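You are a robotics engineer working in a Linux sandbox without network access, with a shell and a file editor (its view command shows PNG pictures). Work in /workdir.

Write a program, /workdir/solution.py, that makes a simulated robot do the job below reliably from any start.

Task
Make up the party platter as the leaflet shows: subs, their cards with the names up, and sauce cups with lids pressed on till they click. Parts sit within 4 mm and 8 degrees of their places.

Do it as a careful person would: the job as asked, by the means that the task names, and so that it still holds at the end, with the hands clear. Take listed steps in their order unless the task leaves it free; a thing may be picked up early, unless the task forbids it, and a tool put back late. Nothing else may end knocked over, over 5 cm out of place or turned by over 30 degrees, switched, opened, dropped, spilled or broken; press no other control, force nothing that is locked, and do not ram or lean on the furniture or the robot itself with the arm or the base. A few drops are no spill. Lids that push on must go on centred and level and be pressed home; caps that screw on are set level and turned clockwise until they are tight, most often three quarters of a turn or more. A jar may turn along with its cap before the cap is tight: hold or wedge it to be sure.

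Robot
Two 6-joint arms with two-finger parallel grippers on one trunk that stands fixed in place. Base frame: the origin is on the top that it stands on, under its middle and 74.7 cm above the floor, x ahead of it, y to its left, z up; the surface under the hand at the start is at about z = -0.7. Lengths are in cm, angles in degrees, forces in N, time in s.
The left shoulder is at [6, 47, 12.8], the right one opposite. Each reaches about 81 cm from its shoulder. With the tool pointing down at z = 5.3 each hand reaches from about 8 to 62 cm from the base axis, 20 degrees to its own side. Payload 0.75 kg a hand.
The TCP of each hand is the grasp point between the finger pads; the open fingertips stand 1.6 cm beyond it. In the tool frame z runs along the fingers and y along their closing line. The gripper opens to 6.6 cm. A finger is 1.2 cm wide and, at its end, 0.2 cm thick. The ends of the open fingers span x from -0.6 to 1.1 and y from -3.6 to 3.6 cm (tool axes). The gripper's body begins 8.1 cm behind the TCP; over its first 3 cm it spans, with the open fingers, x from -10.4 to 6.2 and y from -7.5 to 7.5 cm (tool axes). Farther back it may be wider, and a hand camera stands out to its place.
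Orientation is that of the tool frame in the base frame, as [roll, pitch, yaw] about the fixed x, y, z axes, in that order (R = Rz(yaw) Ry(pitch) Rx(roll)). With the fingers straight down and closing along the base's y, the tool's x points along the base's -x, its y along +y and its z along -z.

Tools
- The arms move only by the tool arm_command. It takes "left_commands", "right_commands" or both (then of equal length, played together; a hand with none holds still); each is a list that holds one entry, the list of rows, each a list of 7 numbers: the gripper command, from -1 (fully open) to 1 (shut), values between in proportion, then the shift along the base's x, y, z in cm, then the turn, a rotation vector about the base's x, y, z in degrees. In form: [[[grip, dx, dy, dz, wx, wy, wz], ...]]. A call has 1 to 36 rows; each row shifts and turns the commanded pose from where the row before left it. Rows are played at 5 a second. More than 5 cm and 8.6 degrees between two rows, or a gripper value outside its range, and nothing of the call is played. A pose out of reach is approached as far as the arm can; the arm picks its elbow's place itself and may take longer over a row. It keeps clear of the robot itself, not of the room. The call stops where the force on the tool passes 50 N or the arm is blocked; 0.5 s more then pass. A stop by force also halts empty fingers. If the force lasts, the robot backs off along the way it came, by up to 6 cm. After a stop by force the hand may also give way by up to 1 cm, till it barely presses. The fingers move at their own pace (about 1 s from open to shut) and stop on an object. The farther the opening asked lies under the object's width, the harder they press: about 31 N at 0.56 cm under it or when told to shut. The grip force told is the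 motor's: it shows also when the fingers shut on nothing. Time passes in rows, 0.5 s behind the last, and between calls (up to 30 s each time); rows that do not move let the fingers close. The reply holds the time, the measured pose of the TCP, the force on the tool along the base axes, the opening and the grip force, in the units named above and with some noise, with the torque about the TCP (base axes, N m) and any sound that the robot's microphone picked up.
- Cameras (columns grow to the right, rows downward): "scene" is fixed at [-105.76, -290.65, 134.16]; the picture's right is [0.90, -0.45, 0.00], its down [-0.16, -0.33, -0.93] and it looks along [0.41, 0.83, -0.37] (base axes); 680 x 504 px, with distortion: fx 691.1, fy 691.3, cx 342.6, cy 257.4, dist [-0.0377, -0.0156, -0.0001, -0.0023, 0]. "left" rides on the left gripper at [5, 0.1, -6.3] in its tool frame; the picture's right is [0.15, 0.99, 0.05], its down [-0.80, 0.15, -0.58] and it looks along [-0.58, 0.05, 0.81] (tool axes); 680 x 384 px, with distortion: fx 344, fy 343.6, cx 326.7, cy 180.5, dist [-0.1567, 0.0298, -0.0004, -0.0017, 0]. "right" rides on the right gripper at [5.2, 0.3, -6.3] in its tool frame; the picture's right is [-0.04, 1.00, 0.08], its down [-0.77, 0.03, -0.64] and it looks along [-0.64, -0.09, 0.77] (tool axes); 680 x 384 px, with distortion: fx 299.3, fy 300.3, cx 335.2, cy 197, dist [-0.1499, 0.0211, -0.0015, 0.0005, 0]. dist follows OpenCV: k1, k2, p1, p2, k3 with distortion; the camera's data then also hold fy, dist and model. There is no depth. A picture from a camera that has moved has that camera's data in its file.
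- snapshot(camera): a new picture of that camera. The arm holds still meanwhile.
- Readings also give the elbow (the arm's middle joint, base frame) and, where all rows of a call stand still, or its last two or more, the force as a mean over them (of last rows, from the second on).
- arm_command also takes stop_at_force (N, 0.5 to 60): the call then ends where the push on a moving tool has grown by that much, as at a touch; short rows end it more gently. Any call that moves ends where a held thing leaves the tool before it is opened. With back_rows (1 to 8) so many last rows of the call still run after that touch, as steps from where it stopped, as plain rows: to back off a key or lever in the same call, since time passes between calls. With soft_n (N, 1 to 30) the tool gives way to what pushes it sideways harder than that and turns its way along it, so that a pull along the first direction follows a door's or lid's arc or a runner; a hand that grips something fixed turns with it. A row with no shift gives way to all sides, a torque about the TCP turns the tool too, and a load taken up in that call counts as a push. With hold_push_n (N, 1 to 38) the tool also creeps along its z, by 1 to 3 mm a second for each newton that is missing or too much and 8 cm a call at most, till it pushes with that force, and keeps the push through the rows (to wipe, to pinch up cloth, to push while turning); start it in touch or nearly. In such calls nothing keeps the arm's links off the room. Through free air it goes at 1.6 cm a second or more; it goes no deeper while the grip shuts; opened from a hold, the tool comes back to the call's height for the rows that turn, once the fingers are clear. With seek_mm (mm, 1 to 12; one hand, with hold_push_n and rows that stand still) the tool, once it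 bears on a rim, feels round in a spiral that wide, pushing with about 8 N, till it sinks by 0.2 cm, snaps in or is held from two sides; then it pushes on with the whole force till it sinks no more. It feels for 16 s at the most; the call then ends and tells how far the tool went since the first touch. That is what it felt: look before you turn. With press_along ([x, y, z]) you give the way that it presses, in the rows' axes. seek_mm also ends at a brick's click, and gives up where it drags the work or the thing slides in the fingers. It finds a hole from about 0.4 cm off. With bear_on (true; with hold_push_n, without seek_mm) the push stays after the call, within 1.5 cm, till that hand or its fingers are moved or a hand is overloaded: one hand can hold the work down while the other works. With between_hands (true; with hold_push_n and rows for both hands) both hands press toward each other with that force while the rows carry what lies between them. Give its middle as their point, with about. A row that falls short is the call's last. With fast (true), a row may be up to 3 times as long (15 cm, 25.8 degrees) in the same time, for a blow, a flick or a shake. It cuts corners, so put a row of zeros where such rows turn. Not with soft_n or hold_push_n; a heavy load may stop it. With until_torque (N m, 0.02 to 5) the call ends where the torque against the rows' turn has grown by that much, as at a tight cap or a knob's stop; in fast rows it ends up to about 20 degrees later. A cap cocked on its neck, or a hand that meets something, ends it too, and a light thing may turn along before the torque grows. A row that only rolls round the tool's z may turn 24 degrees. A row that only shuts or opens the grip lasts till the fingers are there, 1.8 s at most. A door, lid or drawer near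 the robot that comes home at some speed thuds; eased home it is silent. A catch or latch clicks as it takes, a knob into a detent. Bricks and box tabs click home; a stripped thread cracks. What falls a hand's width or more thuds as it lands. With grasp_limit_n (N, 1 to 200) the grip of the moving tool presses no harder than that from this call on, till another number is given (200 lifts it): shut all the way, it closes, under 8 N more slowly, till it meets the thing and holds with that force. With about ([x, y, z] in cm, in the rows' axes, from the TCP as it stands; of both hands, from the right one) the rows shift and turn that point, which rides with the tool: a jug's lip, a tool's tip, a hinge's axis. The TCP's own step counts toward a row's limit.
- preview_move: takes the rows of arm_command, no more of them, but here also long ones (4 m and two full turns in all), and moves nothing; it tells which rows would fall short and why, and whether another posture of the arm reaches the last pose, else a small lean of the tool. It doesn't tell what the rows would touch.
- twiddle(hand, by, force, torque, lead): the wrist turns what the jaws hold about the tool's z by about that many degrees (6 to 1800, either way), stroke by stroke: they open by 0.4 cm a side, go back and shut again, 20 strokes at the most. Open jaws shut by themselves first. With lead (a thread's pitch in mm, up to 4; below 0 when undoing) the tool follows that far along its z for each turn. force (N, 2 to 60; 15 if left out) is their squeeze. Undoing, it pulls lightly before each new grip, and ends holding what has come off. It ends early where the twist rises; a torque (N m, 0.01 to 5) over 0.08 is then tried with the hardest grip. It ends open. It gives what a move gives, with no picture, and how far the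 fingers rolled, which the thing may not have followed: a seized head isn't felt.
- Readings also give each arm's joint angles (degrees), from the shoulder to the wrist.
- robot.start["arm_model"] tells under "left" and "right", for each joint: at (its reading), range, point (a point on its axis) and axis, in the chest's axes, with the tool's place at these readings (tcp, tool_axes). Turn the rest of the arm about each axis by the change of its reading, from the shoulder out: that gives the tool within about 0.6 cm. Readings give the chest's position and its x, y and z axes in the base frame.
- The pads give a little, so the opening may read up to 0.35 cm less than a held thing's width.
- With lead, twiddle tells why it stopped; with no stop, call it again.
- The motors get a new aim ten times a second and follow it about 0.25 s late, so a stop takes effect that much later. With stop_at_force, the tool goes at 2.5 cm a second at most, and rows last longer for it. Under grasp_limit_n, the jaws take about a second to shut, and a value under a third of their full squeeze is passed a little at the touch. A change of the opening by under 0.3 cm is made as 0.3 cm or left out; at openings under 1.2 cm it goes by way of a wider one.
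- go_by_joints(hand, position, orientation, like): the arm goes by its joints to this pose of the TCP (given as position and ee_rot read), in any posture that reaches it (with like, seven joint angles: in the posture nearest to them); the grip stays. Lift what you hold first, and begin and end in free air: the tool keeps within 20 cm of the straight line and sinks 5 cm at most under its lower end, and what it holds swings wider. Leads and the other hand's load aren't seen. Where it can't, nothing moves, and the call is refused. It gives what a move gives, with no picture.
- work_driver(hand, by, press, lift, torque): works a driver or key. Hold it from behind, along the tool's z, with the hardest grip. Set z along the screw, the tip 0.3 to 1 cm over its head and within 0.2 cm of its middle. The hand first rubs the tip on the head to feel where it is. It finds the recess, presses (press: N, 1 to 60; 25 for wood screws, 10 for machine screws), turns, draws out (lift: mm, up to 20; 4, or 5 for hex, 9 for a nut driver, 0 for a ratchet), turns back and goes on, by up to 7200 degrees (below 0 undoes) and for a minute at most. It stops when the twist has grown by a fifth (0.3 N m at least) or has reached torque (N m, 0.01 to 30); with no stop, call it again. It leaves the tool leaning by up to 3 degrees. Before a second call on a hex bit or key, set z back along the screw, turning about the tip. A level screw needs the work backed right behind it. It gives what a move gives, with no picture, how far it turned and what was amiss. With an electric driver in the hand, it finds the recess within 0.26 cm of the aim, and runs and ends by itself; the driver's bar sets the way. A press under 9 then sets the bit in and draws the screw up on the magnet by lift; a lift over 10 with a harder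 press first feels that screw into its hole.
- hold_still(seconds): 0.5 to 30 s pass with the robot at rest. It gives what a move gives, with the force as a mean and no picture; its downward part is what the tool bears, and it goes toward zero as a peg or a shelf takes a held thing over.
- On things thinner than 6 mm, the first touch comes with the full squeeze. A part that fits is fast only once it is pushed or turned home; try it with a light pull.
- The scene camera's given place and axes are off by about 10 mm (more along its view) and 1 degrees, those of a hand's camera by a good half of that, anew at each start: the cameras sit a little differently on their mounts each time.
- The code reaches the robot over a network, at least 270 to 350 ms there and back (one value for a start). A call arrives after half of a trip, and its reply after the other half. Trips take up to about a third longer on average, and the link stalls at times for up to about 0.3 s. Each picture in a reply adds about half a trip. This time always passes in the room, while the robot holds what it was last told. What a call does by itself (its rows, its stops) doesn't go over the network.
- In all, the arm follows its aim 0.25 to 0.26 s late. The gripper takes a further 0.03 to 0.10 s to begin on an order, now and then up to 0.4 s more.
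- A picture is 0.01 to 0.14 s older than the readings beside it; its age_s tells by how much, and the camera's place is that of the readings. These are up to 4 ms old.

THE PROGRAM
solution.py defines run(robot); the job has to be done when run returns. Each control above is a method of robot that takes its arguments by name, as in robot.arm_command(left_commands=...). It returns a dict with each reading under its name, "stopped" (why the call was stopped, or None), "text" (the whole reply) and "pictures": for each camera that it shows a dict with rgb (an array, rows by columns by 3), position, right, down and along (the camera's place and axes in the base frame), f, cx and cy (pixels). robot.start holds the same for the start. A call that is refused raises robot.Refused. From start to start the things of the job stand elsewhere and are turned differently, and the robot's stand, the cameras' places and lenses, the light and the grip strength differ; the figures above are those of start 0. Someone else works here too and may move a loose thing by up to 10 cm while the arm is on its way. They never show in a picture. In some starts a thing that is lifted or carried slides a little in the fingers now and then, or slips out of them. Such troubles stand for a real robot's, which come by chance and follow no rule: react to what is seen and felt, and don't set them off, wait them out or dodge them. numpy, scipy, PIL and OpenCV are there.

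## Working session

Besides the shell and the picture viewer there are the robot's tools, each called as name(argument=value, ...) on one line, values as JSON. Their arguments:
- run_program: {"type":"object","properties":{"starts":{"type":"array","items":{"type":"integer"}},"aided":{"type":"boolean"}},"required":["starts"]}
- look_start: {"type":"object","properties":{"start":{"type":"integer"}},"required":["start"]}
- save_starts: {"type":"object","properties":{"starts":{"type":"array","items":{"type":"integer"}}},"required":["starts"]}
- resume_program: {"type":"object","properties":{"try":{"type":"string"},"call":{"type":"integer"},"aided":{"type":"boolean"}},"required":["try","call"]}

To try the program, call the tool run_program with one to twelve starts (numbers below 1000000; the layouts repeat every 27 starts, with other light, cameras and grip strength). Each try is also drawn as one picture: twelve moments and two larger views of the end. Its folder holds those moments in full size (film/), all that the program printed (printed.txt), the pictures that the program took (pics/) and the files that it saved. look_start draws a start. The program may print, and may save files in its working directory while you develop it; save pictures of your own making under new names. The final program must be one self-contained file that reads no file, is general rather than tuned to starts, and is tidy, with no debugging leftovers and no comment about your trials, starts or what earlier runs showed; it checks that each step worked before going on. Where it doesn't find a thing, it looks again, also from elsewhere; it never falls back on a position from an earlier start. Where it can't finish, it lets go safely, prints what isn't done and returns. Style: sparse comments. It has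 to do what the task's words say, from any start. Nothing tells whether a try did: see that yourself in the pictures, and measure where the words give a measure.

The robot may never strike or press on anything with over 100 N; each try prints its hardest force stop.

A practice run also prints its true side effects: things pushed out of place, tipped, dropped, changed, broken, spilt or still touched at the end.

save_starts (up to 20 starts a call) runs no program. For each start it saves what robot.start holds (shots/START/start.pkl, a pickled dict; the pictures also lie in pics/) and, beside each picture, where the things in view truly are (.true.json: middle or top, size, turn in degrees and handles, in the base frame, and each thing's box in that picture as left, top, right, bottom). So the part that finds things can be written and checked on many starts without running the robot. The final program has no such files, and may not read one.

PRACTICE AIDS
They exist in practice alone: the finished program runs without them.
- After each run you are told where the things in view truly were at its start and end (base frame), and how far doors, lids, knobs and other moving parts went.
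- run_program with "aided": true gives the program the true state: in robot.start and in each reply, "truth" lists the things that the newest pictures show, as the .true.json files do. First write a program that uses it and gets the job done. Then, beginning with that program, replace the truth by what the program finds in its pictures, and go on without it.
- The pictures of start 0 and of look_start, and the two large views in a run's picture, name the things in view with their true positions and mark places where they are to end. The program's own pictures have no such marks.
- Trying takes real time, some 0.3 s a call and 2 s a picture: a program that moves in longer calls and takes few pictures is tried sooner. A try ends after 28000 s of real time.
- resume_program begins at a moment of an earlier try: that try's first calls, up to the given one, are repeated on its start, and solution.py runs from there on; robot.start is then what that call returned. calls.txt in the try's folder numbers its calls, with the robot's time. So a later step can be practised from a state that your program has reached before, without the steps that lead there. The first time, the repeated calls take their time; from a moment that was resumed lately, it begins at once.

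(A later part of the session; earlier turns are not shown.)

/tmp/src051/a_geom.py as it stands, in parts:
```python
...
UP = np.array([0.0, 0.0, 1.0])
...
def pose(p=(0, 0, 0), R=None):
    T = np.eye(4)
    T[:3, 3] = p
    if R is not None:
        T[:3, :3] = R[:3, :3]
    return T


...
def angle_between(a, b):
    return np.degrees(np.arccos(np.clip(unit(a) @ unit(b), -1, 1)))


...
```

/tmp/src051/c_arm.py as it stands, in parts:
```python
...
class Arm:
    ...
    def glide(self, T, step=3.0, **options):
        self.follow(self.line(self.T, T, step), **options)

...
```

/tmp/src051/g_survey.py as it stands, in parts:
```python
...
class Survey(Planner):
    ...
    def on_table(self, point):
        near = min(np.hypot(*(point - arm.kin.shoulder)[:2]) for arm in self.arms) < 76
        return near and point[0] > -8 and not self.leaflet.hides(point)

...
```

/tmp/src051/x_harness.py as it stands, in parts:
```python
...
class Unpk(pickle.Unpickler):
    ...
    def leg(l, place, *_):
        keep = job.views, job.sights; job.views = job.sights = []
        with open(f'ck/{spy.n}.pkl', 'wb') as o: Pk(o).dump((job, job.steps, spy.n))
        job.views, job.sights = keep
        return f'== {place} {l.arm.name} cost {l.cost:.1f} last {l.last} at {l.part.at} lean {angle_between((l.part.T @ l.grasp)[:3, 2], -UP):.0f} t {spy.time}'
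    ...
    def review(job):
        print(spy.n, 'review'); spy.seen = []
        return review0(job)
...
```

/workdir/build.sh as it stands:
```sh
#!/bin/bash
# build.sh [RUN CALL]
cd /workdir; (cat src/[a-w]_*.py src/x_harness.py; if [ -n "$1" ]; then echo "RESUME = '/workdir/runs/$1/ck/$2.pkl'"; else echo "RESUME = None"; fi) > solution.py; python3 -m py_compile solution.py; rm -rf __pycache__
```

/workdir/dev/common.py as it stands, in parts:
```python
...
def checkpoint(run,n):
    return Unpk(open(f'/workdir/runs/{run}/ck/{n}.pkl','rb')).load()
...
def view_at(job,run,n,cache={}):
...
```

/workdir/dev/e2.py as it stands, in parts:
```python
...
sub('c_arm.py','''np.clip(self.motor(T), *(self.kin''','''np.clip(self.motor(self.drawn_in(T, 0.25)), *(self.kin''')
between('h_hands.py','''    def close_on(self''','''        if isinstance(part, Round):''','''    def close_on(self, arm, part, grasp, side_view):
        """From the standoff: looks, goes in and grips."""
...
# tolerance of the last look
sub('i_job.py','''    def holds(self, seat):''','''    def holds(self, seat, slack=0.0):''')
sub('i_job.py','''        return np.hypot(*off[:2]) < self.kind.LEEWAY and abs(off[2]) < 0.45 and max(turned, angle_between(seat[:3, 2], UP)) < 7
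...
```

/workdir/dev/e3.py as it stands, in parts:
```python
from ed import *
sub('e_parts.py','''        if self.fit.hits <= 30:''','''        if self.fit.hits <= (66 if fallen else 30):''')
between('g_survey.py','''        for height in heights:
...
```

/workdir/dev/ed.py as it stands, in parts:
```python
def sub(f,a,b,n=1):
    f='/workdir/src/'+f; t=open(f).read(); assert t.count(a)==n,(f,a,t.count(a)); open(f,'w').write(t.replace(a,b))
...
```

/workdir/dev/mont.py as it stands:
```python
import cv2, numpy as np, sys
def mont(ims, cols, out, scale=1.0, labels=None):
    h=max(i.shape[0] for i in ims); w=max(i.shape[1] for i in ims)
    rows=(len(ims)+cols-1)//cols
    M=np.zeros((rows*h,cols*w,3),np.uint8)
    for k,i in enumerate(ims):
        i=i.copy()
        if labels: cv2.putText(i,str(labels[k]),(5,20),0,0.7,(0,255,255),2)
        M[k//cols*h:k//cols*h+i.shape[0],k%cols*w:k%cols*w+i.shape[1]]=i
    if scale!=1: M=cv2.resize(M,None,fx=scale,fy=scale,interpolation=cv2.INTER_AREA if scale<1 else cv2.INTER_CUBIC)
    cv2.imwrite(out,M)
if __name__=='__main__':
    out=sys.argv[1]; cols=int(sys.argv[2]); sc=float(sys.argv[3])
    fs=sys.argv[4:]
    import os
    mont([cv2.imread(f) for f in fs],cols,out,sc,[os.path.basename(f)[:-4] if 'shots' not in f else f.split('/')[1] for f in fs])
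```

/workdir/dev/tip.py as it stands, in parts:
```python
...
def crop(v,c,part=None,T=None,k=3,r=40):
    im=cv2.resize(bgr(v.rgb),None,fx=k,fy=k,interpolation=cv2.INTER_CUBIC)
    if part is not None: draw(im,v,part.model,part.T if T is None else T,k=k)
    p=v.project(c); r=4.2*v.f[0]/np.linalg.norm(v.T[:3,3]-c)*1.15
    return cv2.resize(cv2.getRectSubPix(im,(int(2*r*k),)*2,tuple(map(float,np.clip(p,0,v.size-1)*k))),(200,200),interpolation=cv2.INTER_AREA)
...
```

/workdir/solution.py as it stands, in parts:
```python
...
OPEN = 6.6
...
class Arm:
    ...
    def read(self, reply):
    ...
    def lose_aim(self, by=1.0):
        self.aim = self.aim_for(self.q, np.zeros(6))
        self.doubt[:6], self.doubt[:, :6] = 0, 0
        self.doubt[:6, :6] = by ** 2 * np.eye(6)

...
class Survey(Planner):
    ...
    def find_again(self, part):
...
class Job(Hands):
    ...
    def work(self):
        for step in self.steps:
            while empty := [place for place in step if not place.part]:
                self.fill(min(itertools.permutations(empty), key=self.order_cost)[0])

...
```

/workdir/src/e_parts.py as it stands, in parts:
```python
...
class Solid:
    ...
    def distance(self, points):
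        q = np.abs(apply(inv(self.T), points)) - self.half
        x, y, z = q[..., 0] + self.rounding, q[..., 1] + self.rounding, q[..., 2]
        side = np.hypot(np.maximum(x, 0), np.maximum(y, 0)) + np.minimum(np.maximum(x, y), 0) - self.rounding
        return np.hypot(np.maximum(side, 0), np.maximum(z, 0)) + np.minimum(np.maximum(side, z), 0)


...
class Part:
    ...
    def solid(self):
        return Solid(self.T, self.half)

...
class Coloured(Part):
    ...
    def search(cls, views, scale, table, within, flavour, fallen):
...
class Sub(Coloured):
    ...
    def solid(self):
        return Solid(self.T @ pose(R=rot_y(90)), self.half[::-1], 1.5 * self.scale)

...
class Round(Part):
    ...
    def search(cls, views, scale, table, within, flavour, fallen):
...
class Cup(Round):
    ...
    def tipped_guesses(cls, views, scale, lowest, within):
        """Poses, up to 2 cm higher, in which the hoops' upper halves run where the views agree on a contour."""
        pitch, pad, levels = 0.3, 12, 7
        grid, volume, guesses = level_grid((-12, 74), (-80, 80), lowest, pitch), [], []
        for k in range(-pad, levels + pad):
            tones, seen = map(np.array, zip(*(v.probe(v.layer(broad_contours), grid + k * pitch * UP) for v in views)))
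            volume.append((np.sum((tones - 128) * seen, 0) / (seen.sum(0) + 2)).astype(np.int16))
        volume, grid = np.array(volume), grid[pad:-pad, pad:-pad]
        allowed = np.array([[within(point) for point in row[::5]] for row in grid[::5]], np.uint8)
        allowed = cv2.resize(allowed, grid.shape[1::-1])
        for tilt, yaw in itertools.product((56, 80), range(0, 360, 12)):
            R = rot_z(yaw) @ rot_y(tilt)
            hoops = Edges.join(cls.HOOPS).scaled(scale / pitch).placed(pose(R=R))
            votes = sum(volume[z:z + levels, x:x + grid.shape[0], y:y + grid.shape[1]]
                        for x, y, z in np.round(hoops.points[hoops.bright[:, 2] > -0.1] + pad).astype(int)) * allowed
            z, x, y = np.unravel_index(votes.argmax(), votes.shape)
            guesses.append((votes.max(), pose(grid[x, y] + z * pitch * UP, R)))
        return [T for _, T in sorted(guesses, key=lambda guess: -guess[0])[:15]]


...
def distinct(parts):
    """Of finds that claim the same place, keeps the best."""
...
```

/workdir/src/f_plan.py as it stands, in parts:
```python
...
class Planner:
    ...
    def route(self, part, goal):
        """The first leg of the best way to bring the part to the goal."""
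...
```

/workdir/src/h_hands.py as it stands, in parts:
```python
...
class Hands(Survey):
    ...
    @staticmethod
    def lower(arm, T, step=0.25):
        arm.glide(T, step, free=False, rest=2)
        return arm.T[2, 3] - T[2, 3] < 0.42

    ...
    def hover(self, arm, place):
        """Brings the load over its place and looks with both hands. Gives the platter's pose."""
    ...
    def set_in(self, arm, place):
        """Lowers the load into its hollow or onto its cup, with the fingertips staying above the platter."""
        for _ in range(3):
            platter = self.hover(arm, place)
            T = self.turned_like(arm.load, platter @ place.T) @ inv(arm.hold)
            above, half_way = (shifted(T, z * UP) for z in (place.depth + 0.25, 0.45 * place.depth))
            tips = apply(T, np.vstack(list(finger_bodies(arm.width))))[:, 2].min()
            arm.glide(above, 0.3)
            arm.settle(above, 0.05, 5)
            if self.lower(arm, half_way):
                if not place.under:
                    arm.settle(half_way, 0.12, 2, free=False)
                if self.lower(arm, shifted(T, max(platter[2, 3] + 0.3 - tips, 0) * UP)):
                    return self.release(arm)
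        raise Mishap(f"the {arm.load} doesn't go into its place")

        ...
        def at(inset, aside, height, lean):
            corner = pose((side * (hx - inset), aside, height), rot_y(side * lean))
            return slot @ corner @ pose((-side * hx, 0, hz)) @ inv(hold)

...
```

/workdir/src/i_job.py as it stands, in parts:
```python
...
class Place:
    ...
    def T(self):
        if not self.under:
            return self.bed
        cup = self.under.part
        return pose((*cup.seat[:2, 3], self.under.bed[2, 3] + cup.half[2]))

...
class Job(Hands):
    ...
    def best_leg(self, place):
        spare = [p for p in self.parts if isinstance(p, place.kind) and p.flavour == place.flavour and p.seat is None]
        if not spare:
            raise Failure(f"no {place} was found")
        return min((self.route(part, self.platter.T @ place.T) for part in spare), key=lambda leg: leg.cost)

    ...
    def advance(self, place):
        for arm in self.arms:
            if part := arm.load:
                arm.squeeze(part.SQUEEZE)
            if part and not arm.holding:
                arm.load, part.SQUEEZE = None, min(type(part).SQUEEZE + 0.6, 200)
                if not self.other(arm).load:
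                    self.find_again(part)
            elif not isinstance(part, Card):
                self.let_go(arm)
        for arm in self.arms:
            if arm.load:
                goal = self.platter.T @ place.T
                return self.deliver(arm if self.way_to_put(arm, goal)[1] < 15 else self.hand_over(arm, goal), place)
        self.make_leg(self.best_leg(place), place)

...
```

```bash
cd /workdir && grep -v "settle\|platter_in" runs/052_start131/out.txt | cut -c1-150 | sed -n 14,75p; grep "make_leg\|Trying\|Stopp\|!!" runs/052_start131/out.txt | cut -c1-130 | sed -n 5,60p
```

```text
686       move 1 [-0.1  -0.16 -0.44 -0.29  0.45 -0.05] F [ 1.  1. 13.] 29
687       move 1 [-0.09 -0.15 -0.44 -0.24  0.42 -0.05] F [ 1.  1. 18.] 35
688       move 1 [-0.1  -0.16 -0.44 -0.17  0.38 -0.15] F [ 2.  2. 25.] 41
689       move 1 [-0.1  -0.16 -0.45 -0.13  0.34 -0.35] F [ 2.  2. 32.] 47
690       move 1 [-0.09 -0.15 -0.45 -0.11  0.33 -0.35] F [ 2.  2. 35.] 53
691       move 1 [-0.1  -0.15 -0.45 -0.11  0.35 -0.14] F [ 2.  0. 38.] 59
Trying again: the lid of the marinara cup didn't click
692 make_leg == lid of the marinara cup right cost 3.0 last True at [ 31.32 -66.43  -0.03] lean 0 t 1539.0
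695     confirm sauce lid r 1 96 1.0 [-0.03 -0.04  0.07  0.03 -0.02 -0.  ] | err [ 0.19 -0.11 -0.08] yaw 0 tilt 0/0
697     confirm sauce lid r 2 168 0.84 [-0.    0.02 -0.06  0.14  0.48 -0.  ] | err [ 0.19 -0.1  -0.14] yaw 0 tilt 1/0
702       move 3 [ 0.07 -0.03  0.    0.02  0.1   0.08] F [ 0. -0.  2.] 
710     check_hold sauce lid r 36 97 0.72 [-0.01 -0.01  0.05 -1.21 -0.26 -0.  ] | err [-0.03 -0.07 -0.06] yaw 0 tilt 1/0
717       move 3 [-0.    0.08  0.1   0.29 -0.04  0.11] F [-0.  1.  7.] 
718       move 2 [-0.    0.06  0.06  0.27 -0.04 -0.01] F [0. 1. 6.] 
718 release w 5.94
725       move 3 [ 0.    0.01  0.38  0.26 -0.15  0.01] F [-1. -1. 12.] 
726       move 1 [ 0.    0.01  0.53  0.38 -0.22  0.01] F [-2. -2. 17.] 5
727       move 1 [ 0.    0.01  0.53  0.38 -0.22  0.01] F [-3. -5. 20.] 11
728       move 1 [ 0.    0.01  0.48  0.33 -0.19  0.01] F [-3. -5. 24.] 17
729       move 1 [ 0.   -0.    0.45  0.35 -0.21  0.  ] F [-0.  0. 33.] 23
730       move 1 [ 0.   -0.    0.45  0.35 -0.21  0.  ] F [-3. -5. 32.] 29
731       move 1 [ 0.   -0.    0.45  0.35 -0.21  0.  ] F [-3. -4. 36.] 35
Trying again: the lid of the marinara cup didn't click
732 make_leg == lid of the marinara cup right cost 4.3 last True at [29.51 -7.57  3.78] lean 0 t 1618.3
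735     confirm sauce lid r 2 41 0.43 [-0.04 -0.08  0.14 -0.01 -0.01 -0.  ] | err [ 0.06 -0.1  -0.2 ] yaw -0 tilt 0/180
737     confirm sauce lid r 2 148 0.76 [-0.22  0.16  1.05 -0.23  0.68  0.  ] | err [ 0.04 -0.04 -0.16] yaw 0 tilt 1/0
741       move 4 [ 0.04  0.04 -0.   -0.07 -0.01  0.16] F [0. 0. 2.] 
748     check_hold sauce lid r 2 87 0.64 [ 0.02 -0.01 -0.01  0.67  0.34  0.  ] | err [ 0.06 -0.06 -0.07] yaw 0 tilt 1/0
755       move 4 [-0.05  0.07  0.82  0.39 -0.    0.02] F [-1. -1. 16.] 
760     check_hold sauce lid r 1 95 0.74 [-0.    0.01  0.33 -0.62 -0.65  0.01] | err [-0.01 -0.02  0.12] yaw 0 tilt 1/1
761       move OFF 4 [ 0.05 -0.01  0.73  0.19 -0.38 -0.17] F [-1.  0. 15.] 
762       move OFF 1 [ 0.07 -0.01  0.73  0.41 -0.08 -0.11] F [-3. -5. 20.] 
763       move OFF 1 [ 0.07 -0.01  0.73  0.41 -0.08 -0.11] F [-2. -5. 20.] 
764       move OFF 1 [ 0.07  0.    0.73  0.42 -0.08 -0.11] F [-2. -4. 21.] 
765       move OFF 1 [ 0.07  0.    0.73  0.42 -0.08 -0.11] F [-2. -4. 21.] 
766       move OFF 1 [ 0.07  0.01  0.72  0.48 -0.12 -0.1 ] F [-1. -2. 23.] 
767       move 5 [ 0.14  0.1   1.22  0.88 -0.27 -0.08] F [-3. -6. 27.] 
772     check_hold sauce lid r 36 83 0.77 [-0.05 -0.01  0.38  2.62 -0.88  0.01] | err [-0.03 -0.02  0.11] yaw 0 tilt 3/3
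779       move 2 [-0.01  0.05  0.2   0.13  0.05 -0.08] F [ 0.  1. 11.] 
780       move 2 [-0.03  0.07  0.34  0.25 -0.01 -0.05] F [-0.  1. 12.] 
780 release w 5.85
790       move 2 [ 0.02 -0.16 -0.21 -0.58  0.12 -0.01] F [0. 0. 3.] 
791       move 1 [ 0.03 -0.15 -0.07 -0.34 -0.01  0.09] F [3. 4. 4.] 5
792       move 1 [ 0.03 -0.14 -0.06 -0.26 -0.07 -0.  ] F [-0. -2.  8.] 11
793       move 1 [ 0.05 -0.12 -0.07 -0.2  -0.1  -0.01] F [-0. -2. 13.] 17
794       move 1 [ 0.05 -0.12 -0.07 -0.19 -0.11 -0.01] F [-1. -2. 18.] 23
795       move 1 [ 0.   -0.28 -0.25 -0.67  0.31  0.16] F [-0. -4. 22.] 29
796       move 1 [-0.   -0.28 -0.26 -0.67  0.3  -0.04] F [ 0. -2. 22.] 35
797       move 1 [ 0.02 -0.25 -0.26 -0.49  0.18 -0.24] F [ 1.  1. 31.] 41
798       move 1 [ 0.02 -0.24 -0.26 -0.34  0.09 -0.23] F [ 1.  0. 34.] 47
799       move 1 [ 0.04 -0.24 -0.26 -0.26  0.13 -0.22] F [ 2.  1. 40.] 53
Trying again: the lid of the marinara cup didn't click
800 make_leg == lid of the marinara cup right cost 5.7 last True at [ 24.06 -40.79   0.03] lean 1 t 1751.4
803     confirm sauce lid r 1 96 1.0 [-0.04  0.    0.08 -0.04 -0.04 -0.  ] 
805     confirm sauce lid r 1 170 0.85 [-0.01 -0.01 -0.1  -0.69  0.01  0.  ] 
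808       move 4 [ 0.02 -0.04  0.08 -0.15 -0.    0.03] F [ 1. -0.  2.] 
815     check_hold sauce lid r 1 79 0.61 [-0.04 -0.03  0.12  0.36 -2.66 -0.01] 
822       move 3 [-0.02 -0.04  0.02 -0.14 -0.    0.02] F [-0.  0.  2.] 
823       move 1 [-0.01 -0.04 -0.01 -0.13 -0.02  0.  ] F [-0.  1.  2.] 
823 release w 5.94
833       move 3 [-0.05 -0.12  0.07 -0.03 -0.03  0.  ] F [-0.  0.  2.] 
834       move 1 [ 0.01 -0.05  0.09  0.09 -0.09 -0.05] F [-1. -3.  6.] 5
732 make_leg == lid of the marinara cup right cost 4.3 last True at [29.51 -7.57  3.78] lean 0 t 1618.3
Trying again: the lid of the marinara cup didn't click
800 make_leg == lid of the marinara cup right cost 5.7 last True at [ 24.06 -40.79   0.03] lean 1 t 1751.4
836 make_leg == lid of the garlic cup right cost 2.2 last True at [ 52.57 -20.02   5.37] lean 1 t 1825.2
851 make_leg == lid of the garlic cup right cost 1.0 last True at [31.18 -1.    1.79] lean 9 t 1874.6
Trying again: the sauce lid doesn't go into its place
893 make_leg == lid of the garlic cup right cost 0.9 last True at [  8.98 -14.99   0.6 ] lean 0 t 1971.5
Trying again: the sauce lid doesn't go into its place
939 make_leg == lid of the garlic cup right cost 0.9 last True at [ 18.04 -26.98   0.4 ] lean 0 t 2057.5
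Trying again: the lid of the garlic cup didn't click
977 make_leg == lid of the garlic cup right cost 19.8 last False at [ 29.69 -15.31   3.85] lean 55 t 2127.4
1001 make_leg == lid of the garlic cup right cost 0.9 last True at [  7.33 -16.55   0.03] lean 0 t 2183.5
1033 make_leg == lid of the pesto cup left cost 21.5 last False at [29.52 -7.58  3.87] lean 55 t 2247.5
Trying again: the sauce lid doesn't show in the hand
1058 make_leg == lid of the pesto cup left cost 21.0 last False at [29.68 -7.36  3.89] lean 55 t 2316.5
1065 make_leg == lid of the pesto cup right cost 0.8 last True at [29.69 -0.01  0.05] lean 1 t 2340.6
Trying again: the lid of the pesto cup didn't click
1105 make_leg == lid of the pesto cup right cost 19.8 last False at [ 29.61 -23.16   3.8 ] lean 55 t 2412.5
1126 make_leg == lid of the pesto cup right cost 0.9 last True at [ 11.38 -23.93   0.03] lean 0 t 2463.9
1162 make_leg == lid of the honey mustard cup left cost inf last True at [  8.97 -15.06   2.77] lean 45 t 2536.0
Stopping: the sauce lid is nowhere to be seen
```

```bash
cd /workdir/dev && python3 - <<'E'
from ed import *
sub('i_job.py','''        return min((self.route(part, self.platter.T @ place.T) for part in spare), key=lambda leg: leg.cost)''',
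'''        goal = self.platter.T @ place.T
        in_the_way = [part for part in spare if part.solid().distance(goal[:3, 3]) < 1.5]
        return min((self.route(part, goal) for part in in_the_way or spare), key=lambda leg: leg.cost)''')
E
cd ..; grep -v "settle\|platter_in" runs/052_start131/out.txt | cut -c1-150 | awk '$1>=836 && $1<=1001 || /Trying/' | tail -n +4 | head -70; ./build.sh 052_start131 692
```

```text
836 make_leg == lid of the garlic cup right cost 2.2 last True at [ 52.57 -20.02   5.37] lean 1 t 1825.2
839     confirm sauce lid r 2 16 0.21 [ 0.19  0.22 -0.11  0.02  0.02 -0.01] 
839 find_again 
851 make_leg == lid of the garlic cup right cost 1.0 last True at [31.18 -1.    1.79] lean 9 t 1874.6
853     confirm sauce lid r 1 78 0.81 [ 0.06  0.06 -0.05  0.04  0.15 -0.03] | err [0.03 0.01 0.21] yaw 0 tilt 9/171
855     confirm sauce lid r 2 154 0.77 [-0.03  0.02 -0.01 -0.07 -0.28  0.05] | err [0.   0.02 0.2 ] yaw 0 tilt 9/171
860       move 3 [-0.08 -0.06  0.05 -0.07  0.25 -0.08] F [0. 1. 2.] 
867     check_hold sauce lid r 1 84 0.64 [-0.04 -0.04 -0.01  0.92 -1.73  0.01] | err [ 0.01 -0.12  0.29] yaw 0 tilt 2/179
869       move 3 [ 0.04  0.11  0.34  0.32 -0.27  0.16] F [-1. -1.  7.] 
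870       move 3 [ 0.08  0.19  0.46  0.7  -0.45 -0.13] F [-0.  0.  8.] 
874     check_hold sauce lid r 1 82 0.69 [-0.04 -0.05  0.26  0.72 -0.22  0.  ] | err [-0.05 -0.13  0.25] yaw 0 tilt 1/179
876       move 3 [ 0.08  0.08  0.38  0.35 -0.16 -0.19] F [-1. -1.  8.] 
877       move 3 [ 0.11  0.11  0.45  0.44 -0.23 -0.2 ] F [-1. -1.  8.] 
881     check_hold sauce lid r 1 76 0.62 [-0.02 -0.03  0.22  0.97 -0.67  0.  ] | err [ 0.02 -0.1   0.28] yaw 0 tilt 1/179
885       move 3 [ 0.09  0.12  0.43  0.41 -0.18 -0.05] F [-0. -0.  7.] 
Trying again: the sauce lid doesn't go into its place
890       move 7 [-0.02  0.01  0.57  0.09 -0.25 -0.09] F [-2. -6. 21.] 
890 release w 5.88
893 make_leg == lid of the garlic cup right cost 0.9 last True at [  8.98 -14.99   0.6 ] lean 0 t 1971.5
895     confirm sauce lid r 1 82 0.85 [-0.08  0.08 -0.21 -0.01 -0.06 -0.  ] 
897     confirm sauce lid r 1 167 0.83 [ 0.02 -0.02 -0.06 -0.04 -0.25 -0.  ] 
901       move 4 [-0.03 -0.01  0.06  0.3   0.02  0.02] F [-1.  1.  2.] 
909     check_hold sauce lid r 1 111 0.83 [-0.02 -0.07  0.03  2.   -0.46  0.  ] | err [ 0.01 -0.12  0.27] yaw 0 tilt 2/180
912       move 3 [ 0.09  0.12  0.37  0.22 -0.02  0.15] F [-0. -1.  7.] 
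913       move 3 [ 0.14  0.19  0.52  0.38 -0.13  0.15] F [-0. -1.  9.] 
917     check_hold sauce lid r 1 96 0.72 [ 0.01 -0.    0.08  2.1  -0.47 -0.  ] | err [ 0.07 -0.12  0.21] yaw 0 tilt 2/180
920       move 2 [ 0.05  0.06  0.36  0.06 -0.13  0.1 ] F [-0. -0.  7.] 
921       move 3 [ 0.04  0.09  0.48  0.25 -0.26  0.03] F [-1. -0.  9.] 
925     check_hold sauce lid r 1 99 0.78 [-0.   -0.    0.12  1.57 -0.12 -0.  ] | err [ 0.07 -0.06  0.17] yaw 0 tilt 2/180
930       move 3 [ 0.04  0.    0.4  -0.   -0.07 -0.07] F [-0. -2.  7.] 
931       move 3 [ 0.08  0.04  0.51  0.1  -0.14 -0.07] F [-1. -2. 10.] 
Trying again: the sauce lid doesn't go into its place
936       move 7 [ 0.04  0.02  0.36 -0.08 -0.   -0.05] F [-2. -0. 15.] 
936 release w 5.88
939 make_leg == lid of the garlic cup right cost 0.9 last True at [ 18.04 -26.98   0.4 ] lean 0 t 2057.5
941     confirm sauce lid r 1 84 0.88 [-0.01 -0.01 -0.01  0.17  0.12 -0.  ] 
943     confirm sauce lid r 1 162 0.81 [-0.04  0.05 -0.06  0.55  0.02 -0.  ] 
946       move 3 [ 0.03  0.03 -0.04 -0.07 -0.07 -0.04] F [-0.  1.  2.] 
953     check_hold sauce lid r 1 114 0.9 [-0.05 -0.02  0.04  1.46 -2.04  0.  ] | err [-0.03 -0.03  0.22] yaw 0 tilt 3/180
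955       move 2 [ 0.07  0.03  0.33  0.13 -0.37 -0.  ] F [-1. -0.  8.] 
956       move 3 [ 0.11  0.07  0.38  0.22 -0.45 -0.01] F [-1. -1.  8.] 
956 release w 5.88
966       move 3 [ 0.07 -0.03  0.    0.02  0.12 -0.12] F [-0.  1.  1.] 
967       move 1 [-0.1  -0.18 -0.41 -0.33  0.35 -0.25] F [1. 0. 4.] 5
968       move 1 [-0.14 -0.21 -0.41 -0.42  0.43 -0.13] F [ 0. -0.  1.] 11
969       move 1 [-0.11 -0.15 -0.41 -0.22  0.38 -0.2 ] F [1. 1. 4.] 17
970       move 1 [-0.1  -0.15 -0.41 -0.21  0.37 -0.21] F [ 0. -1.  7.] 23
971       move 1 [-0.1  -0.15 -0.42 -0.22  0.38 -0.21] F [-0. -1. 14.] 29
972       move 1 [-0.1  -0.16 -0.42 -0.27  0.32 -0.14] F [ 1.  0. 21.] 35
973       move 1 [-0.1  -0.16 -0.42 -0.27  0.32 -0.14] F [ 1. -1. 23.] 41
974       move 1 [-0.09 -0.16 -0.42 -0.26  0.31 -0.15] F [ 1. -0. 29.] 47
975       move 1 [-0.09 -0.17 -0.42 -0.27  0.31 -0.15] F [ 1. -0. 34.] 53
976       move 1 [-0.08 -0.16 -0.43 -0.24  0.28 -0.25] F [ 2.  2. 43.] 59
Trying again: the lid of the garlic cup didn't click
977 make_leg == lid of the garlic cup right cost 19.8 last False at [ 29.69 -15.31   3.85] lean 55 t 2127.4
980     confirm sauce lid r 2 75 0.78 [-0.05 -0.11  0.28  0.09  0.11  0.  ] | err [ 0.03 -0.06  0.  ] yaw 0 tilt 179/180
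983     confirm sauce lid r 2 168 0.84 [ 0.01  0.02  0.01 -0.04  0.46  0.  ] | err [ 0.04 -0.05  0.01] yaw 0 tilt 180/180
988       move 4 [-0.08 -0.08 -0.09 -0.12  0.12  0.1 ] F [-2. -3.  2.] 
991 set_aside 
996     check_hold sauce lid r 36 86 0.69 [-0.03 -0.01 -0.02 -0.42  0.34  0.15] | err [-0.02 -0.2   0.09] yaw -0 tilt 69/68
998       move 3 [-0.01  0.13  0.12  0.01 -0.11  0.32] F [-1. -0.  5.] 
998 release w 5.94
1001 make_leg == lid of the garlic cup right cost 0.9 last True at [  7.33 -16.55   0.03] lean 0 t 2183.5
Trying again: the sauce lid doesn't show in the hand
Trying again: the lid of the pesto cup didn't click
```

```bash
cd /workdir/dev && grep -n "self.lower(" ../src/*.py && python3 - <<'E'
from ed import *
sub('h_hands.py','''    def lower(arm, T, step=0.25):
        arm.glide(T, step, free=False, rest=2)
        return arm.T[2, 3] - T[2, 3] < 0.42''','''    def lower(arm, T, slack=0.0):
        arm.glide(T, 0.25, free=False, rest=2)
        return arm.T[2, 3] - T[2, 3] < 0.42 + slack''')
sub('h_hands.py','''        for _ in range(3):
            platter = self.hover(arm, place)''','''        for slack in (0, 0, 0.35 * bool(place.under)):
            platter = self.hover(arm, place)''')
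sub('h_hands.py','''            if self.lower(arm, half_way):''','''            if self.lower(arm, half_way, slack):''')
sub('h_hands.py','''max(platter[2, 3] + 0.3 - tips, 0) * UP)):''','''max(platter[2, 3] + 0.3 - tips, 0) * UP), slack):''')
E
cd ..; grep -v "settle\|platter_in" runs/052_start131/out.txt | cut -c1-150 | awk '$1>=1033 && $1<=1068' | head -70; ./build.sh 052_start131 692
```

```text
../src/h_hands.py:106:        self.lower(arm, T)
../src/h_hands.py:156:            if self.lower(arm, half_way):
../src/h_hands.py:159:                if self.lower(arm, shifted(T, max(platter[2, 3] + 0.3 - tips, 0) * UP)):
../src/i_job.py:115:                self.lower(arm, T)
1033 make_leg == lid of the pesto cup left cost 21.5 last False at [29.52 -7.58  3.87] lean 55 t 2247.5
1036     confirm sauce lid l 2 48 0.5 [ 0.06  0.   -0.62  0.05 -0.03 -0.  ] 
1039     confirm sauce lid l 2 83 0.63 [ 0.01  0.01 -0.02  0.03 -0.1  -0.  ] 
1042       move 4 [-0.16  0.1  -0.08  0.29 -0.19 -0.26] F [-2.  5.  2.] 
1045 set_aside 
1050     check_hold sauce lid l 36 58 0.45 [ 0.11  0.08 -0.18 -8.52  9.27  1.28] 
1055       move 6 [-0.03 -0.06  0.16 -0.17 -0.08 -0.06] F [ 0. -1.  3.] 
1055 release w 5.91
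1058 make_leg == lid of the pesto cup left cost 21.0 last False at [29.68 -7.36  3.89] lean 55 t 2316.5
1060     confirm sauce lid l 2 23 0.24 [-0.05  0.8   0.02  0.   -0.01 -0.  ] 
1060 find_again 
1065 make_leg == lid of the pesto cup right cost 0.8 last True at [29.69 -0.01  0.05] lean 1 t 2340.6
1067     confirm sauce lid r 1 85 0.89 [ 0.09 -0.12  0.29 -0.27  0.25  0.01] | err [-0.03 -0.08  0.22] yaw 0 tilt 1/180
```

resume_program(try="052_start131", call=692, aided=true)

```text
start 131: the program ran to its end; ended at 2091 s after 224 calls; force stops 0; side effects: none; picture: runs/053_start131/film.png
truly, at the start (base frame, cm): party platter middle [38.4, -19.6, 0.6], turned -90.0 degrees; ham sub middle [31.9, 37.9, 2.3], turned 11.0 degrees; ham sub middle [14.9, 14.6, 2.3], turned -77.0 degrees; ham card middle [39.8, -45.4, 4.1], turned 101.0 degrees; turkey sub middle [49.0, 17.4, 3.0], turned -15.0 degrees; turkey sub middle [45.8, 26.9, 3.1], turned -25.0 degrees; turkey card middle [35.1, -46.3, 4.1], turned 101.0 degrees; veggie sub middle [40.8, 9.2, 3.5], turned -35.0 degrees; veggie sub middle [26.7, 17.2, 3.5], turned -80.0 degrees; veggie card middle [44.4, -44.5, 4.1], turned 101.0 degrees; marinara sauce cup middle [7.7, -25.7, 1.5], turned 12.0 degrees; garlic sauce cup middle [19.3, -55.8, 1.5], turned -46.0 degrees; pesto sauce cup middle [15.3, -7.5, 1.5], turned -99.0 degrees; honey mustard sauce cup middle [59.9, -49.6, 1.5], turned 148.0 degrees; sauce lid middle [30.9, -66.5, 0.3], turned -68.0 degrees; sauce lid middle [53.1, -67.0, 0.3], turned -33.0 degrees
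truly, at the end (base frame, cm): party platter middle [38.4, -19.6, 0.6], turned -90.0 degrees; ham sub middle [44.5, -9.3, 2.7], turned 90.0 degrees; ham sub middle [37.1, -9.2, 2.7], turned 89.0 degrees; ham card middle [49.6, -9.3, 4.1], turned 90.0 degrees; turkey sub middle [37.1, -19.5, 2.7], turned -90.0 degrees; turkey sub middle [44.4, -19.6, 2.7], turned -90.0 degrees; turkey card middle [49.5, -19.6, 4.1], turned -90.0 degrees; veggie sub middle [37.1, -29.9, 2.7], turned -90.0 degrees; veggie sub middle [44.5, -30.0, 2.7], turned -90.0 degrees; veggie card middle [49.4, -29.9, 4.1], turned -90.0 degrees; marinara sauce cup middle [29.5, -7.7, 2.0], turned -49.0 degrees; garlic sauce cup middle [29.4, -15.6, 2.0], turned -45.0 degrees; pesto sauce cup middle [29.3, -23.5, 2.0], turned -135.0 degrees; honey mustard sauce cup middle [29.3, -31.3, 2.0], turned -137.0 degrees; sauce lid middle [29.5, -7.7, 3.6], turned -52.0 degrees; sauce lid middle [29.3, -23.5, 3.6], turned -102.0 degrees
Not done: lid of the honey mustard cup
```

```bash
cd /workdir && grep "make_leg\|Trying\|Stopp\|!!\|find_again" runs/053_start131/out.txt | cut -c1-130; cat dev/tip.py | head -30; ls runs/053_start131/pics | grep png | sort -n | tail -70 | tr '\n' ' '
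```

```text
692 make_leg == lid of the marinara cup right cost 18.7 last False at [29.52 -7.58  3.87] lean 55 t 0
714 make_leg == lid of the marinara cup right cost 0.9 last True at [ 31.32 -66.43  -0.03] lean 0 t 1590.7
746 make_leg == lid of the garlic cup right cost 0.9 last True at [ 24.06 -40.79   0.03] lean 1 t 1661.5
781 make_leg == lid of the pesto cup right cost 1.2 last True at [10.6  10.33  0.03] lean 0 t 1732.5
816 make_leg == lid of the honey mustard cup right cost 2.2 last True at [ 52.57 -20.02   5.37] lean 1 t 1805.3
819 find_again 
829 make_leg == lid of the honey mustard cup right cost 4.2 last True at [ 26.31 -32.54   0.05] lean 1 t 1851.4
831 find_again 
Stopping: the sauce lid is nowhere to be seen
from common import *
def cases():
    for run in runs('04[2-4]'):
        for l in open(f'/workdir/runs/{run}/out.txt'):
            if l.startswith('DATA'):
                n=int(l.split(']')[0].split()[-1]); job,(part,ns,t),_=checkpoint(run,n)
                yield run,job,part,[view_at(job,run,k) for k in ns],t,t['centre']+job.gauge
def crop(v,c,part=None,T=None,k=3,r=40):
    im=cv2.resize(bgr(v.rgb),None,fx=k,fy=k,interpolation=cv2.INTER_CUBIC)
    if part is not None: draw(im,v,part.model,part.T if T is None else T,k=k)
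    p=v.project(c); r=4.2*v.f[0]/np.linalg.norm(v.T[:3,3]-c)*1.15
    return cv2.resize(cv2.getRectSubPix(im,(int(2*r*k),)*2,tuple(map(float,np.clip(p,0,v.size-1)*k))),(200,200),interpolation=cv2.INTER_AREA)
if __name__=='__main__':
    cv2.imwrite('/tmp/m.png',np.vstack([np.hstack([crop(v,c) for v in vs]) for run,job,part,vs,t,c in cases() if t['tilt']>5]))
761_right.png 763_right.png 773_right.png 775_left.png 784_right.png 786_right.png 795_left.png 796_right.png 816_right.png 818_right.png 826_left.png 827_right.png 852_right.png 854_right.png 865_left.png 866_right.png 888_right.png 890_right.png 892_right.png 894_right.png 896_right.png 898_right.png 900_right.png 902_right.png 904_right.png 906_right.png 908_right.png 911_right.png 913_right.png 916_left.png 918_left.png 920_left.png 922_left.png 924_left.png 926_left.png 929_right.png 931_right.png 933_right.png 935_right.png 937_right.png 939_right.png 942_left.png 945_left.png 947_left.png 949_left.png 951_left.png 953_left.png 955_left.png 957_left.png 959_left.png 961_left.png 963_left.png 966_right.png 968_right.png 970_right.png 972_right.png 974_right.png 976_right.png 978_right.png 980_right.png 982_right.png 984_right.png 986_right.png 
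```

```bash
cd /workdir && sed -n 60,90p dev/common.py; python3 dev/mont.py /tmp/m.png 3 0.62 runs/051_start131/pics/{651,653,655}_right.png runs/053_start131/pics/{892,894,896}_right.png runs/053_start131/pics/{918,920,922}_left.png
```

```text
    return Unpk(open(f'/workdir/runs/{run}/ck/{n}.pkl','rb')).load()
def moves(run):
    f=open(f'/workdir/runs/{run}/moves.pkl','rb')
    while True:
        try: yield pickle.load(f)
        except EOFError: return
def view_at(job,run,n,cache={}):
    if run not in cache:
        cache[run]={}
        for h in HANDS:
            shots=[int(l.split()[0]) for l in open(f'/workdir/runs/{run}/log.txt') if l.split()[1]=='snapshot' and h in l]
            files=sorted(glob.glob(f'/workdir/runs/{run}/pics/*_{h}.png'),key=lambda f:int(os.path.basename(f).split('_')[0]))
            cache[run].update(zip(shots,files[-len(shots):]))
    if n not in cache[run]: return None
    f=cache[run][n]; h=f[:-4].split('_')[-1]; j=json.load(open(f[:-3]+'json')); j['rgb']=cv2.imread(f)[...,::-1]
    arm=job.arms[HANDS.index(h)]; r=_R(); r.snapshot=lambda camera:{'pictures':{h:j}}; arm.robot=r; arm.width=6.45
    v=arm.look(); v.n=n; return v
```

View /tmp/m.png

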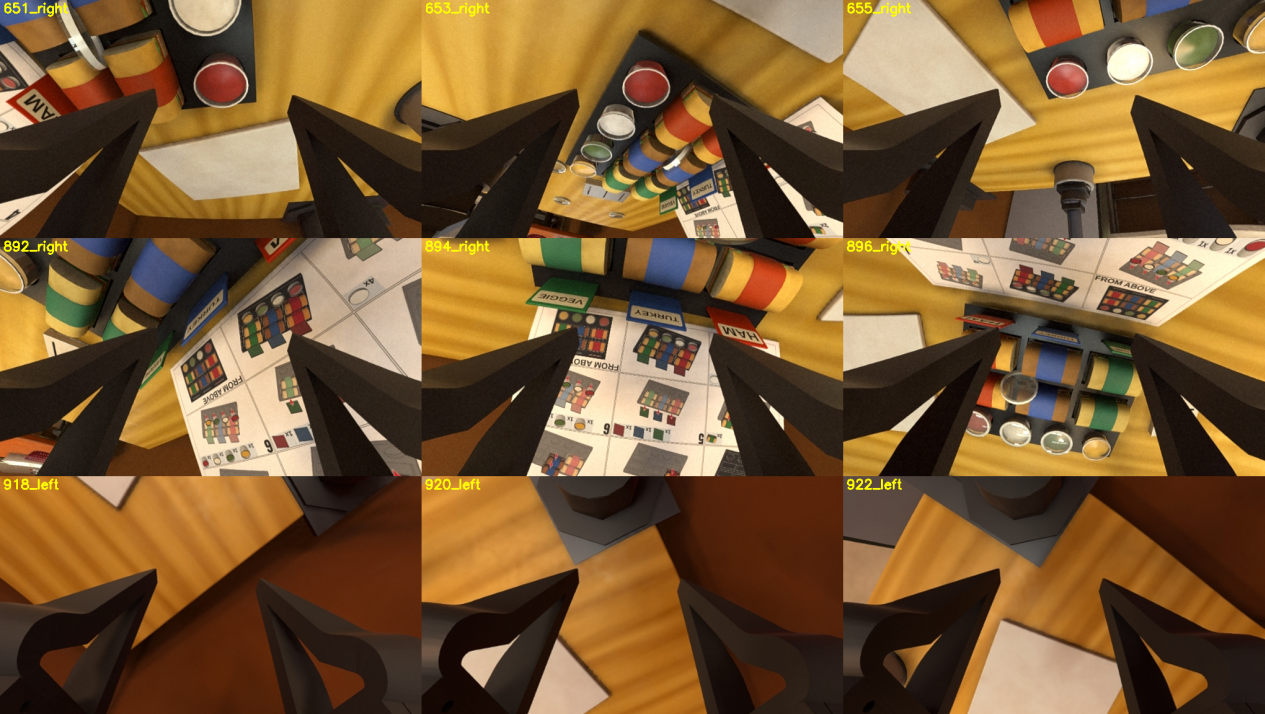

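```bash
cd /workdir/dev && python3 - <<'E'
from ed import *
sub('e_parts.py','itertools.product((56, 80), range(0, 360, 12))','itertools.product((56, 80, 104), range(0, 360, 12))')
sub('e_parts.py','key=lambda guess: -guess[0])[:15]]','key=lambda guess: -guess[0])[:20]]')
E
ls ../runs/050_start131/ck; grep "make_leg\|Trying\|Stopp\|SLIP\|find_again" ../runs/050_start131/out.txt | cut -c1-130 | tail -5; cat tip2.py
```

```text
475.pkl
500.pkl
526.pkl
554.pkl
554 make_leg == garlic cup right cost 1.6 last True at [ 19.56 -55.64   1.34] lean 18 t 1276.3
567 SLIP garlic cup 16 28 [ 31.11 -18.94   9.46]
Trying again: slip
569 find_again 
Stopping: the garlic cup is nowhere to be seen
from tip import *
import time
rows=[]; N=int(sys.argv[1])
for run,job,part,vs,t,c in cases():
    if t['tilt']==0: continue
    t0=time.time(); old=part.at[:2]
    within=lambda p: job.on_table(p) and np.hypot(*(p[:2]-old))<28 and all(o is part or o.solid().distance(p)>0.8 for o in job.parts)
    f=[x for x in Cup.search(vs[:N],part.scale,job.platter.table+1,within,part.flavour,True) if x.tipped]
    first=[round(float(np.linalg.norm(x.at-c)),1) for x in f[:6]]
    f=distinct(f)
    print(run,part,t['tilt'],round(time.time()-t0,1),first,[(round(float(np.linalg.norm(x.at-c)),2),x.fit.hits,round(x.fit.share,2),round(angle_between(x.T[:3,2],UP)),round(float(np.linalg.norm(x.colour-part.colour)),2)) for x in f[:4]],flush=True)
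    if f: rows.append(np.hstack([crop(v,c,f[0]) for v in vs])); pickle.dump(f[0].T,open(f'/tmp/tip_{run}_{part.flavour}.pkl','wb'))
cv2.imwrite('/tmp/m.png',np.vstack(rows))
```

```bash
cd /workdir/dev && cat > tip4.py <<'E'
from tip import *
import time
run='050_start131'; job,_,_=checkpoint(run,554); job.reserved=[]
part=[p for p in job.parts if p.flavour=='garlic'][0]; part.T=pose((31.11,-18.94,9.46))
vs=[v for v in (view_at(job,run,n) for n in range(570,583)) if v][:6]; c=np.array([29.8,-31.0,3.2])+job.gauge
for N in (4,6):
    t=time.time(); old=part.at[:2]
    within=lambda p: job.on_table(p) and np.hypot(*(p[:2]-old))<28 and all(o is part or o.solid().distance(p)>0.8 for o in job.parts)
    f=[x for x in Cup.search(vs[:N],part.scale,job.platter.table+1,within,part.flavour,True)]
    print(N,round(time.time()-t,1),[(round(float(np.linalg.norm(x.at-c)),2),x.fit.hits,round(x.fit.share,2),round(angle_between(x.T[:3,2],UP)),round(float(np.linalg.norm(x.colour-part.colour)),2)) for x in distinct(f)])
cv2.imwrite('/tmp/m.png',np.hstack([crop(v,c) for v in vs]))
E
python3 tip4.py; cp /tmp/m.png /tmp/m2.png; python3 tip2.py 4 | cut -c1-220
```

```text
4 4.1 [(0.21, 147, 0.72, 106, 0.06)]
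6 5.9 [(27.52, 144, 1.0, 0, 0.36), (0.2, 272, 0.81, 106, 0.05)]
043_start122 marinara cup 81 4.8 [] []
043_start122 garlic cup 81 4.6 [0.2, 0.2, 0.2] [(0.2, 225, 0.78, 82, 0.16)]
044_start127 marinara cup 77 4.6 [0.2, 0.2, 0.2, 0.2] [(0.17, 173, 0.66, 76, 0.2)]
044_start127 garlic cup 55 4.4 [0.1, 0.1, 0.1, 0.1] [(0.09, 197, 0.82, 55, 0.08)]
044_start127 pesto cup 180 4.3 [] []
044_start127 honey mustard cup 81 4.2 [0.1, 0.2, 0.1] [(0.15, 169, 0.65, 83, 0.15)]
042_start131 pesto cup 56 4.7 [0.2, 0.2, 0.2] [(0.2, 172, 0.7, 57, 0.16)]
042_start131 honey mustard cup 56 4.3 [0.0, 0.1, 0.1, 0.1, 0.1] [(0.03, 186, 0.97, 56, 0.07)]
```

View /tmp/m2.png

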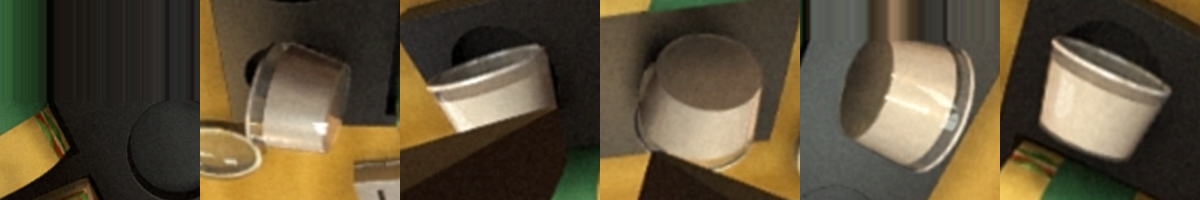

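```bash
cd /workdir && ./build.sh 050_start131 554 && cat >> solution.py <<'E'

def EXP(job, spy):
    spy.n = 569
    for a in job.arms: a.read(spy.start); a.lose_aim(); a.asked = OPEN
    part = [p for p in job.parts if p.flavour == 'garlic'][0]; part.T = pose((31.11, -18.94, 9.46))
    job.find_again(part); job.work(); job.review()
E
python3 -m py_compile solution.py; grep -n "class Spy" -A6 src/x_harness.py | cut -c1-200
```

```text
4:class Spy:
5-    def __init__(s, robot):
6-        s.robot, s.start, s.n, s.last, s.time = robot, robot.start, 0, [], 0
7-        s.log, s.rows, s.seen = open('log.txt', 'w', 1), [], []
8-    def __getattr__(s, n):
9-        if n == 'Refused': return s.robot.Refused
10-        def f(**k):
```

resume_program(try="050_start131", call=569, aided=true)

```text
start 131: the program ran to its end; ended at 1886 s after 261 calls; force stops 0; side effects: none; picture: runs/054_start131/film.png
truly, at the start (base frame, cm): party platter middle [38.4, -19.6, 0.6], turned -90.0 degrees; ham sub middle [31.9, 37.9, 2.3], turned 11.0 degrees; ham sub middle [14.9, 14.6, 2.3], turned -77.0 degrees; ham card middle [39.8, -45.4, 4.1], turned 101.0 degrees; turkey sub middle [49.0, 17.4, 3.0], turned -15.0 degrees; turkey sub middle [45.8, 26.9, 3.1], turned -25.0 degrees; turkey card middle [35.1, -46.3, 4.1], turned 101.0 degrees; veggie sub middle [40.8, 9.2, 3.5], turned -35.0 degrees; veggie sub middle [26.7, 17.2, 3.5], turned -80.0 degrees; veggie card middle [44.4, -44.5, 4.1], turned 101.0 degrees; marinara sauce cup middle [7.7, -25.7, 1.5], turned 12.0 degrees; garlic sauce cup middle [19.3, -55.8, 1.5], turned -46.0 degrees; pesto sauce cup middle [15.3, -7.5, 1.5], turned -99.0 degrees; honey mustard sauce cup middle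 [59.9, -49.6, 1.5], turned 148.0 degrees; sauce lid middle [30.9, -66.5, 0.3], turned -68.0 degrees; sauce lid middle [53.1, -67.0, 0.3], turned -33.0 degrees
truly, at the end (base frame, cm): party platter middle [39.1, -19.0, 0.6], turned -89.0 degrees; ham sub middle [45.0, -8.7, 2.7], turned 91.0 degrees; ham sub middle [37.7, -8.7, 2.7], turned 90.0 degrees; ham card middle [50.1, -8.6, 4.1], turned 91.0 degrees; turkey sub middle [37.8, -19.0, 2.7], turned -89.0 degrees; turkey sub middle [45.1, -19.0, 2.7], turned -89.0 degrees; turkey card middle [50.2, -18.9, 4.1], turned -89.0 degrees; veggie sub middle [38.1, -29.3, 2.7], turned -88.0 degrees; veggie sub middle [45.4, -29.3, 2.7], turned -89.0 degrees; veggie card middle [50.0, -29.2, 4.1], turned -89.0 degrees; marinara sauce cup middle [29.9, -7.5, 2.0], turned 39.0 degrees; garlic sauce cup middle [30.0, -15.3, 2.0], turned -44.0 degrees; pesto sauce cup middle [30.2, -23.0, 2.0], turned -134.0 degrees; honey mustard sauce cup middle [30.1, -30.9, 2.0], turned -135.0 degrees; sauce lid middle [30.0, -15.3, 3.6], turned 23.0 degrees; sauce lid middle [30.2, -23.0, 3.6], turned 42.0 degrees
The platter is made up.
```

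```bash
cd /workdir && grep "make_leg\|Trying\|Stopp\|!!\|find_again\|FINAL" runs/054_start131/out.txt | cut -c1-130; grep -v "settle" runs/054_start131/out.txt | cut -c1-150 | head -24; cat src/[a-w]_*.py > solution.py; python3 -m py_compile solution.py; rm -rf __pycache__; cp solution.py /tmp/final_b.py; rm -rf /tmp/src055; cp -r src /tmp/src055; wc -l solution.py; awk '{ if (length($0) > 130) print FNR": "length($0) }' solution.py
```

```text
569 find_again 
577 make_leg == garlic cup right cost 16.6 last False at [ 30.15 -30.76   2.99] lean 35 t 1345.8
597 make_leg == garlic cup right cost 0.4 last True at [ 12.83 -21.75   1.33] lean 0 t 1405.2
626 make_leg == pesto cup right cost 0.5 last True at [15.39 -7.4   1.41] lean 0 t 1461.1
656 make_leg == honey mustard cup right cost 0.5 last True at [ 60.14 -49.28   1.28] lean 0 t 1519.5
Trying again: the honey mustard cup doesn't sit right
684 make_leg == honey mustard cup right cost 1.0 last True at [ 30.42 -30.58   1.85] lean 0 t 1579.6
687 make_leg == lid of the marinara cup right cost 0.8 last True at [ 47.11 -57.67  -0.04] lean 0 t 1590.5
715 make_leg == lid of the garlic cup right cost 0.8 last True at [ 31.28 -66.31  -0.04] lean 0 t 1646.8
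751 make_leg == lid of the pesto cup right cost 0.9 last True at [ 53.46 -66.61  -0.01] lean 0 t 1720.0
788 make_leg == lid of the honey mustard cup right cost 0.9 last True at [ 24.06 -40.79   0.03] lean 1 t 1795.3
Stopping: experiment over
FINAL su1.3 su0.5 su1.4 su0.4 su0.9 su0.9 ca1.1 ca1.2 ca4.5/t5 cu0.6 cu0.9 cu0.5 cu2.6 li78.3 li0.9 li0.5 li78.4
569 find_again 
577 make_leg == garlic cup right cost 16.6 last False at [ 30.15 -30.76   2.99] lean 35 t 1345.8
579     confirm garlic cup r 1 67 0.78 [-0.06 -0.05  0.2   0.09  0.05 -0.31] | err [ 0.19 -0.06  0.17] yaw 0 tilt 107/106
579     platter_in  r 6 150 1.0 [-0.06  0.06  0.   -0.24 -0.01  0.01] | err [-0.01  0.04  0.  ] yaw 0 tilt 0/0
579     confirm garlic cup r 1 66 0.77 [-0.   -0.    0.01  0.06  0.07 -0.19] | err [ 0.19 -0.06  0.18] yaw 0 tilt 107/106
581     confirm garlic cup r 2 105 0.76 [ 0.    0.03 -0.06  0.15  0.25 -0.52] | err [ 0.19 -0.03  0.12] yaw 0 tilt 106/106
584       move 5 [ 0.13  0.21  0.42  0.22 -0.44  0.44] F [-7. -4. 12.] 
587 set_aside 
592     check_hold garlic cup r 1 74 0.88 [ 0.05  0.04 -0.85  2.55 -0.46  1.13] | err [ 0.01 -0.13  0.01] yaw -0 tilt 27/27
594       move 3 [ 0.06  0.01 -0.04  0.04 -0.29 -0.23] F [ 1. -0.  2.] 
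594 release w 5.15
597 make_leg == garlic cup right cost 0.4 last True at [ 12.83 -21.75   1.33] lean 0 t 1405.2
600     confirm garlic cup r 1 48 1.0 [ 0.62 -0.41  0.04 -0.1  -0.05  0.  ] | err [ 0.04 -0.1   0.05] yaw 0 tilt 0/0
602     confirm garlic cup r 1 95 0.99 [-0.04  0.01  0.06 -0.19  0.38 -0.  ] | err [ 0.   -0.09  0.11] yaw 0 tilt 0/0
605       move 5 [-0.06  0.04  0.02  0.06  0.03  0.2 ] F [-1.  0.  2.] 
613     check_hold garlic cup r 1 61 0.77 [ 0.04  0.05 -0.11  1.62 -1.8   0.  ] | err [ 0.06  0.06 -0.12] yaw 0 tilt 2/0
613     platter_in  r 7 91 0.99 [ 0.68  0.54 -0.02  0.21  0.02  0.66] | err [ 0.03 -0.08 -0.02] yaw -0 tilt 0/0
613     platter_in  l 7 33 0.87 [ 0.65  0.5  -0.04  0.15  0.05  0.71] | err [-0.01 -0.12 -0.04] yaw -0 tilt 0/0
620       move 4 [ 0.04  0.02  0.   -0.06  0.1  -0.11] F [0. 1. 1.] 
621       move 3 [ 0.04  0.    0.07 -0.13  0.14 -0.12] F [0. 0. 1.] 
621 release w 5.04
626     platter_in  r 7 82 0.92 [ 0.63  0.58  0.02 -0.08  0.09  0.7 ] | err [-0.02 -0.04  0.02] yaw -0 tilt 0/0
626     platter_in  l 7 37 0.86 [ 0.63  0.51 -0.03  0.06  0.07  0.6 ] | err [-0.03 -0.11 -0.03] yaw -0 tilt 0/0
626     confirm garlic cup r 1 82 1.0 [ 0.57  0.36 -0.07  0.41  0.06 -0.  ] | err [ 0.06  0.01 -0.05] yaw -0 tilt 0/0
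2379 solution.py
```

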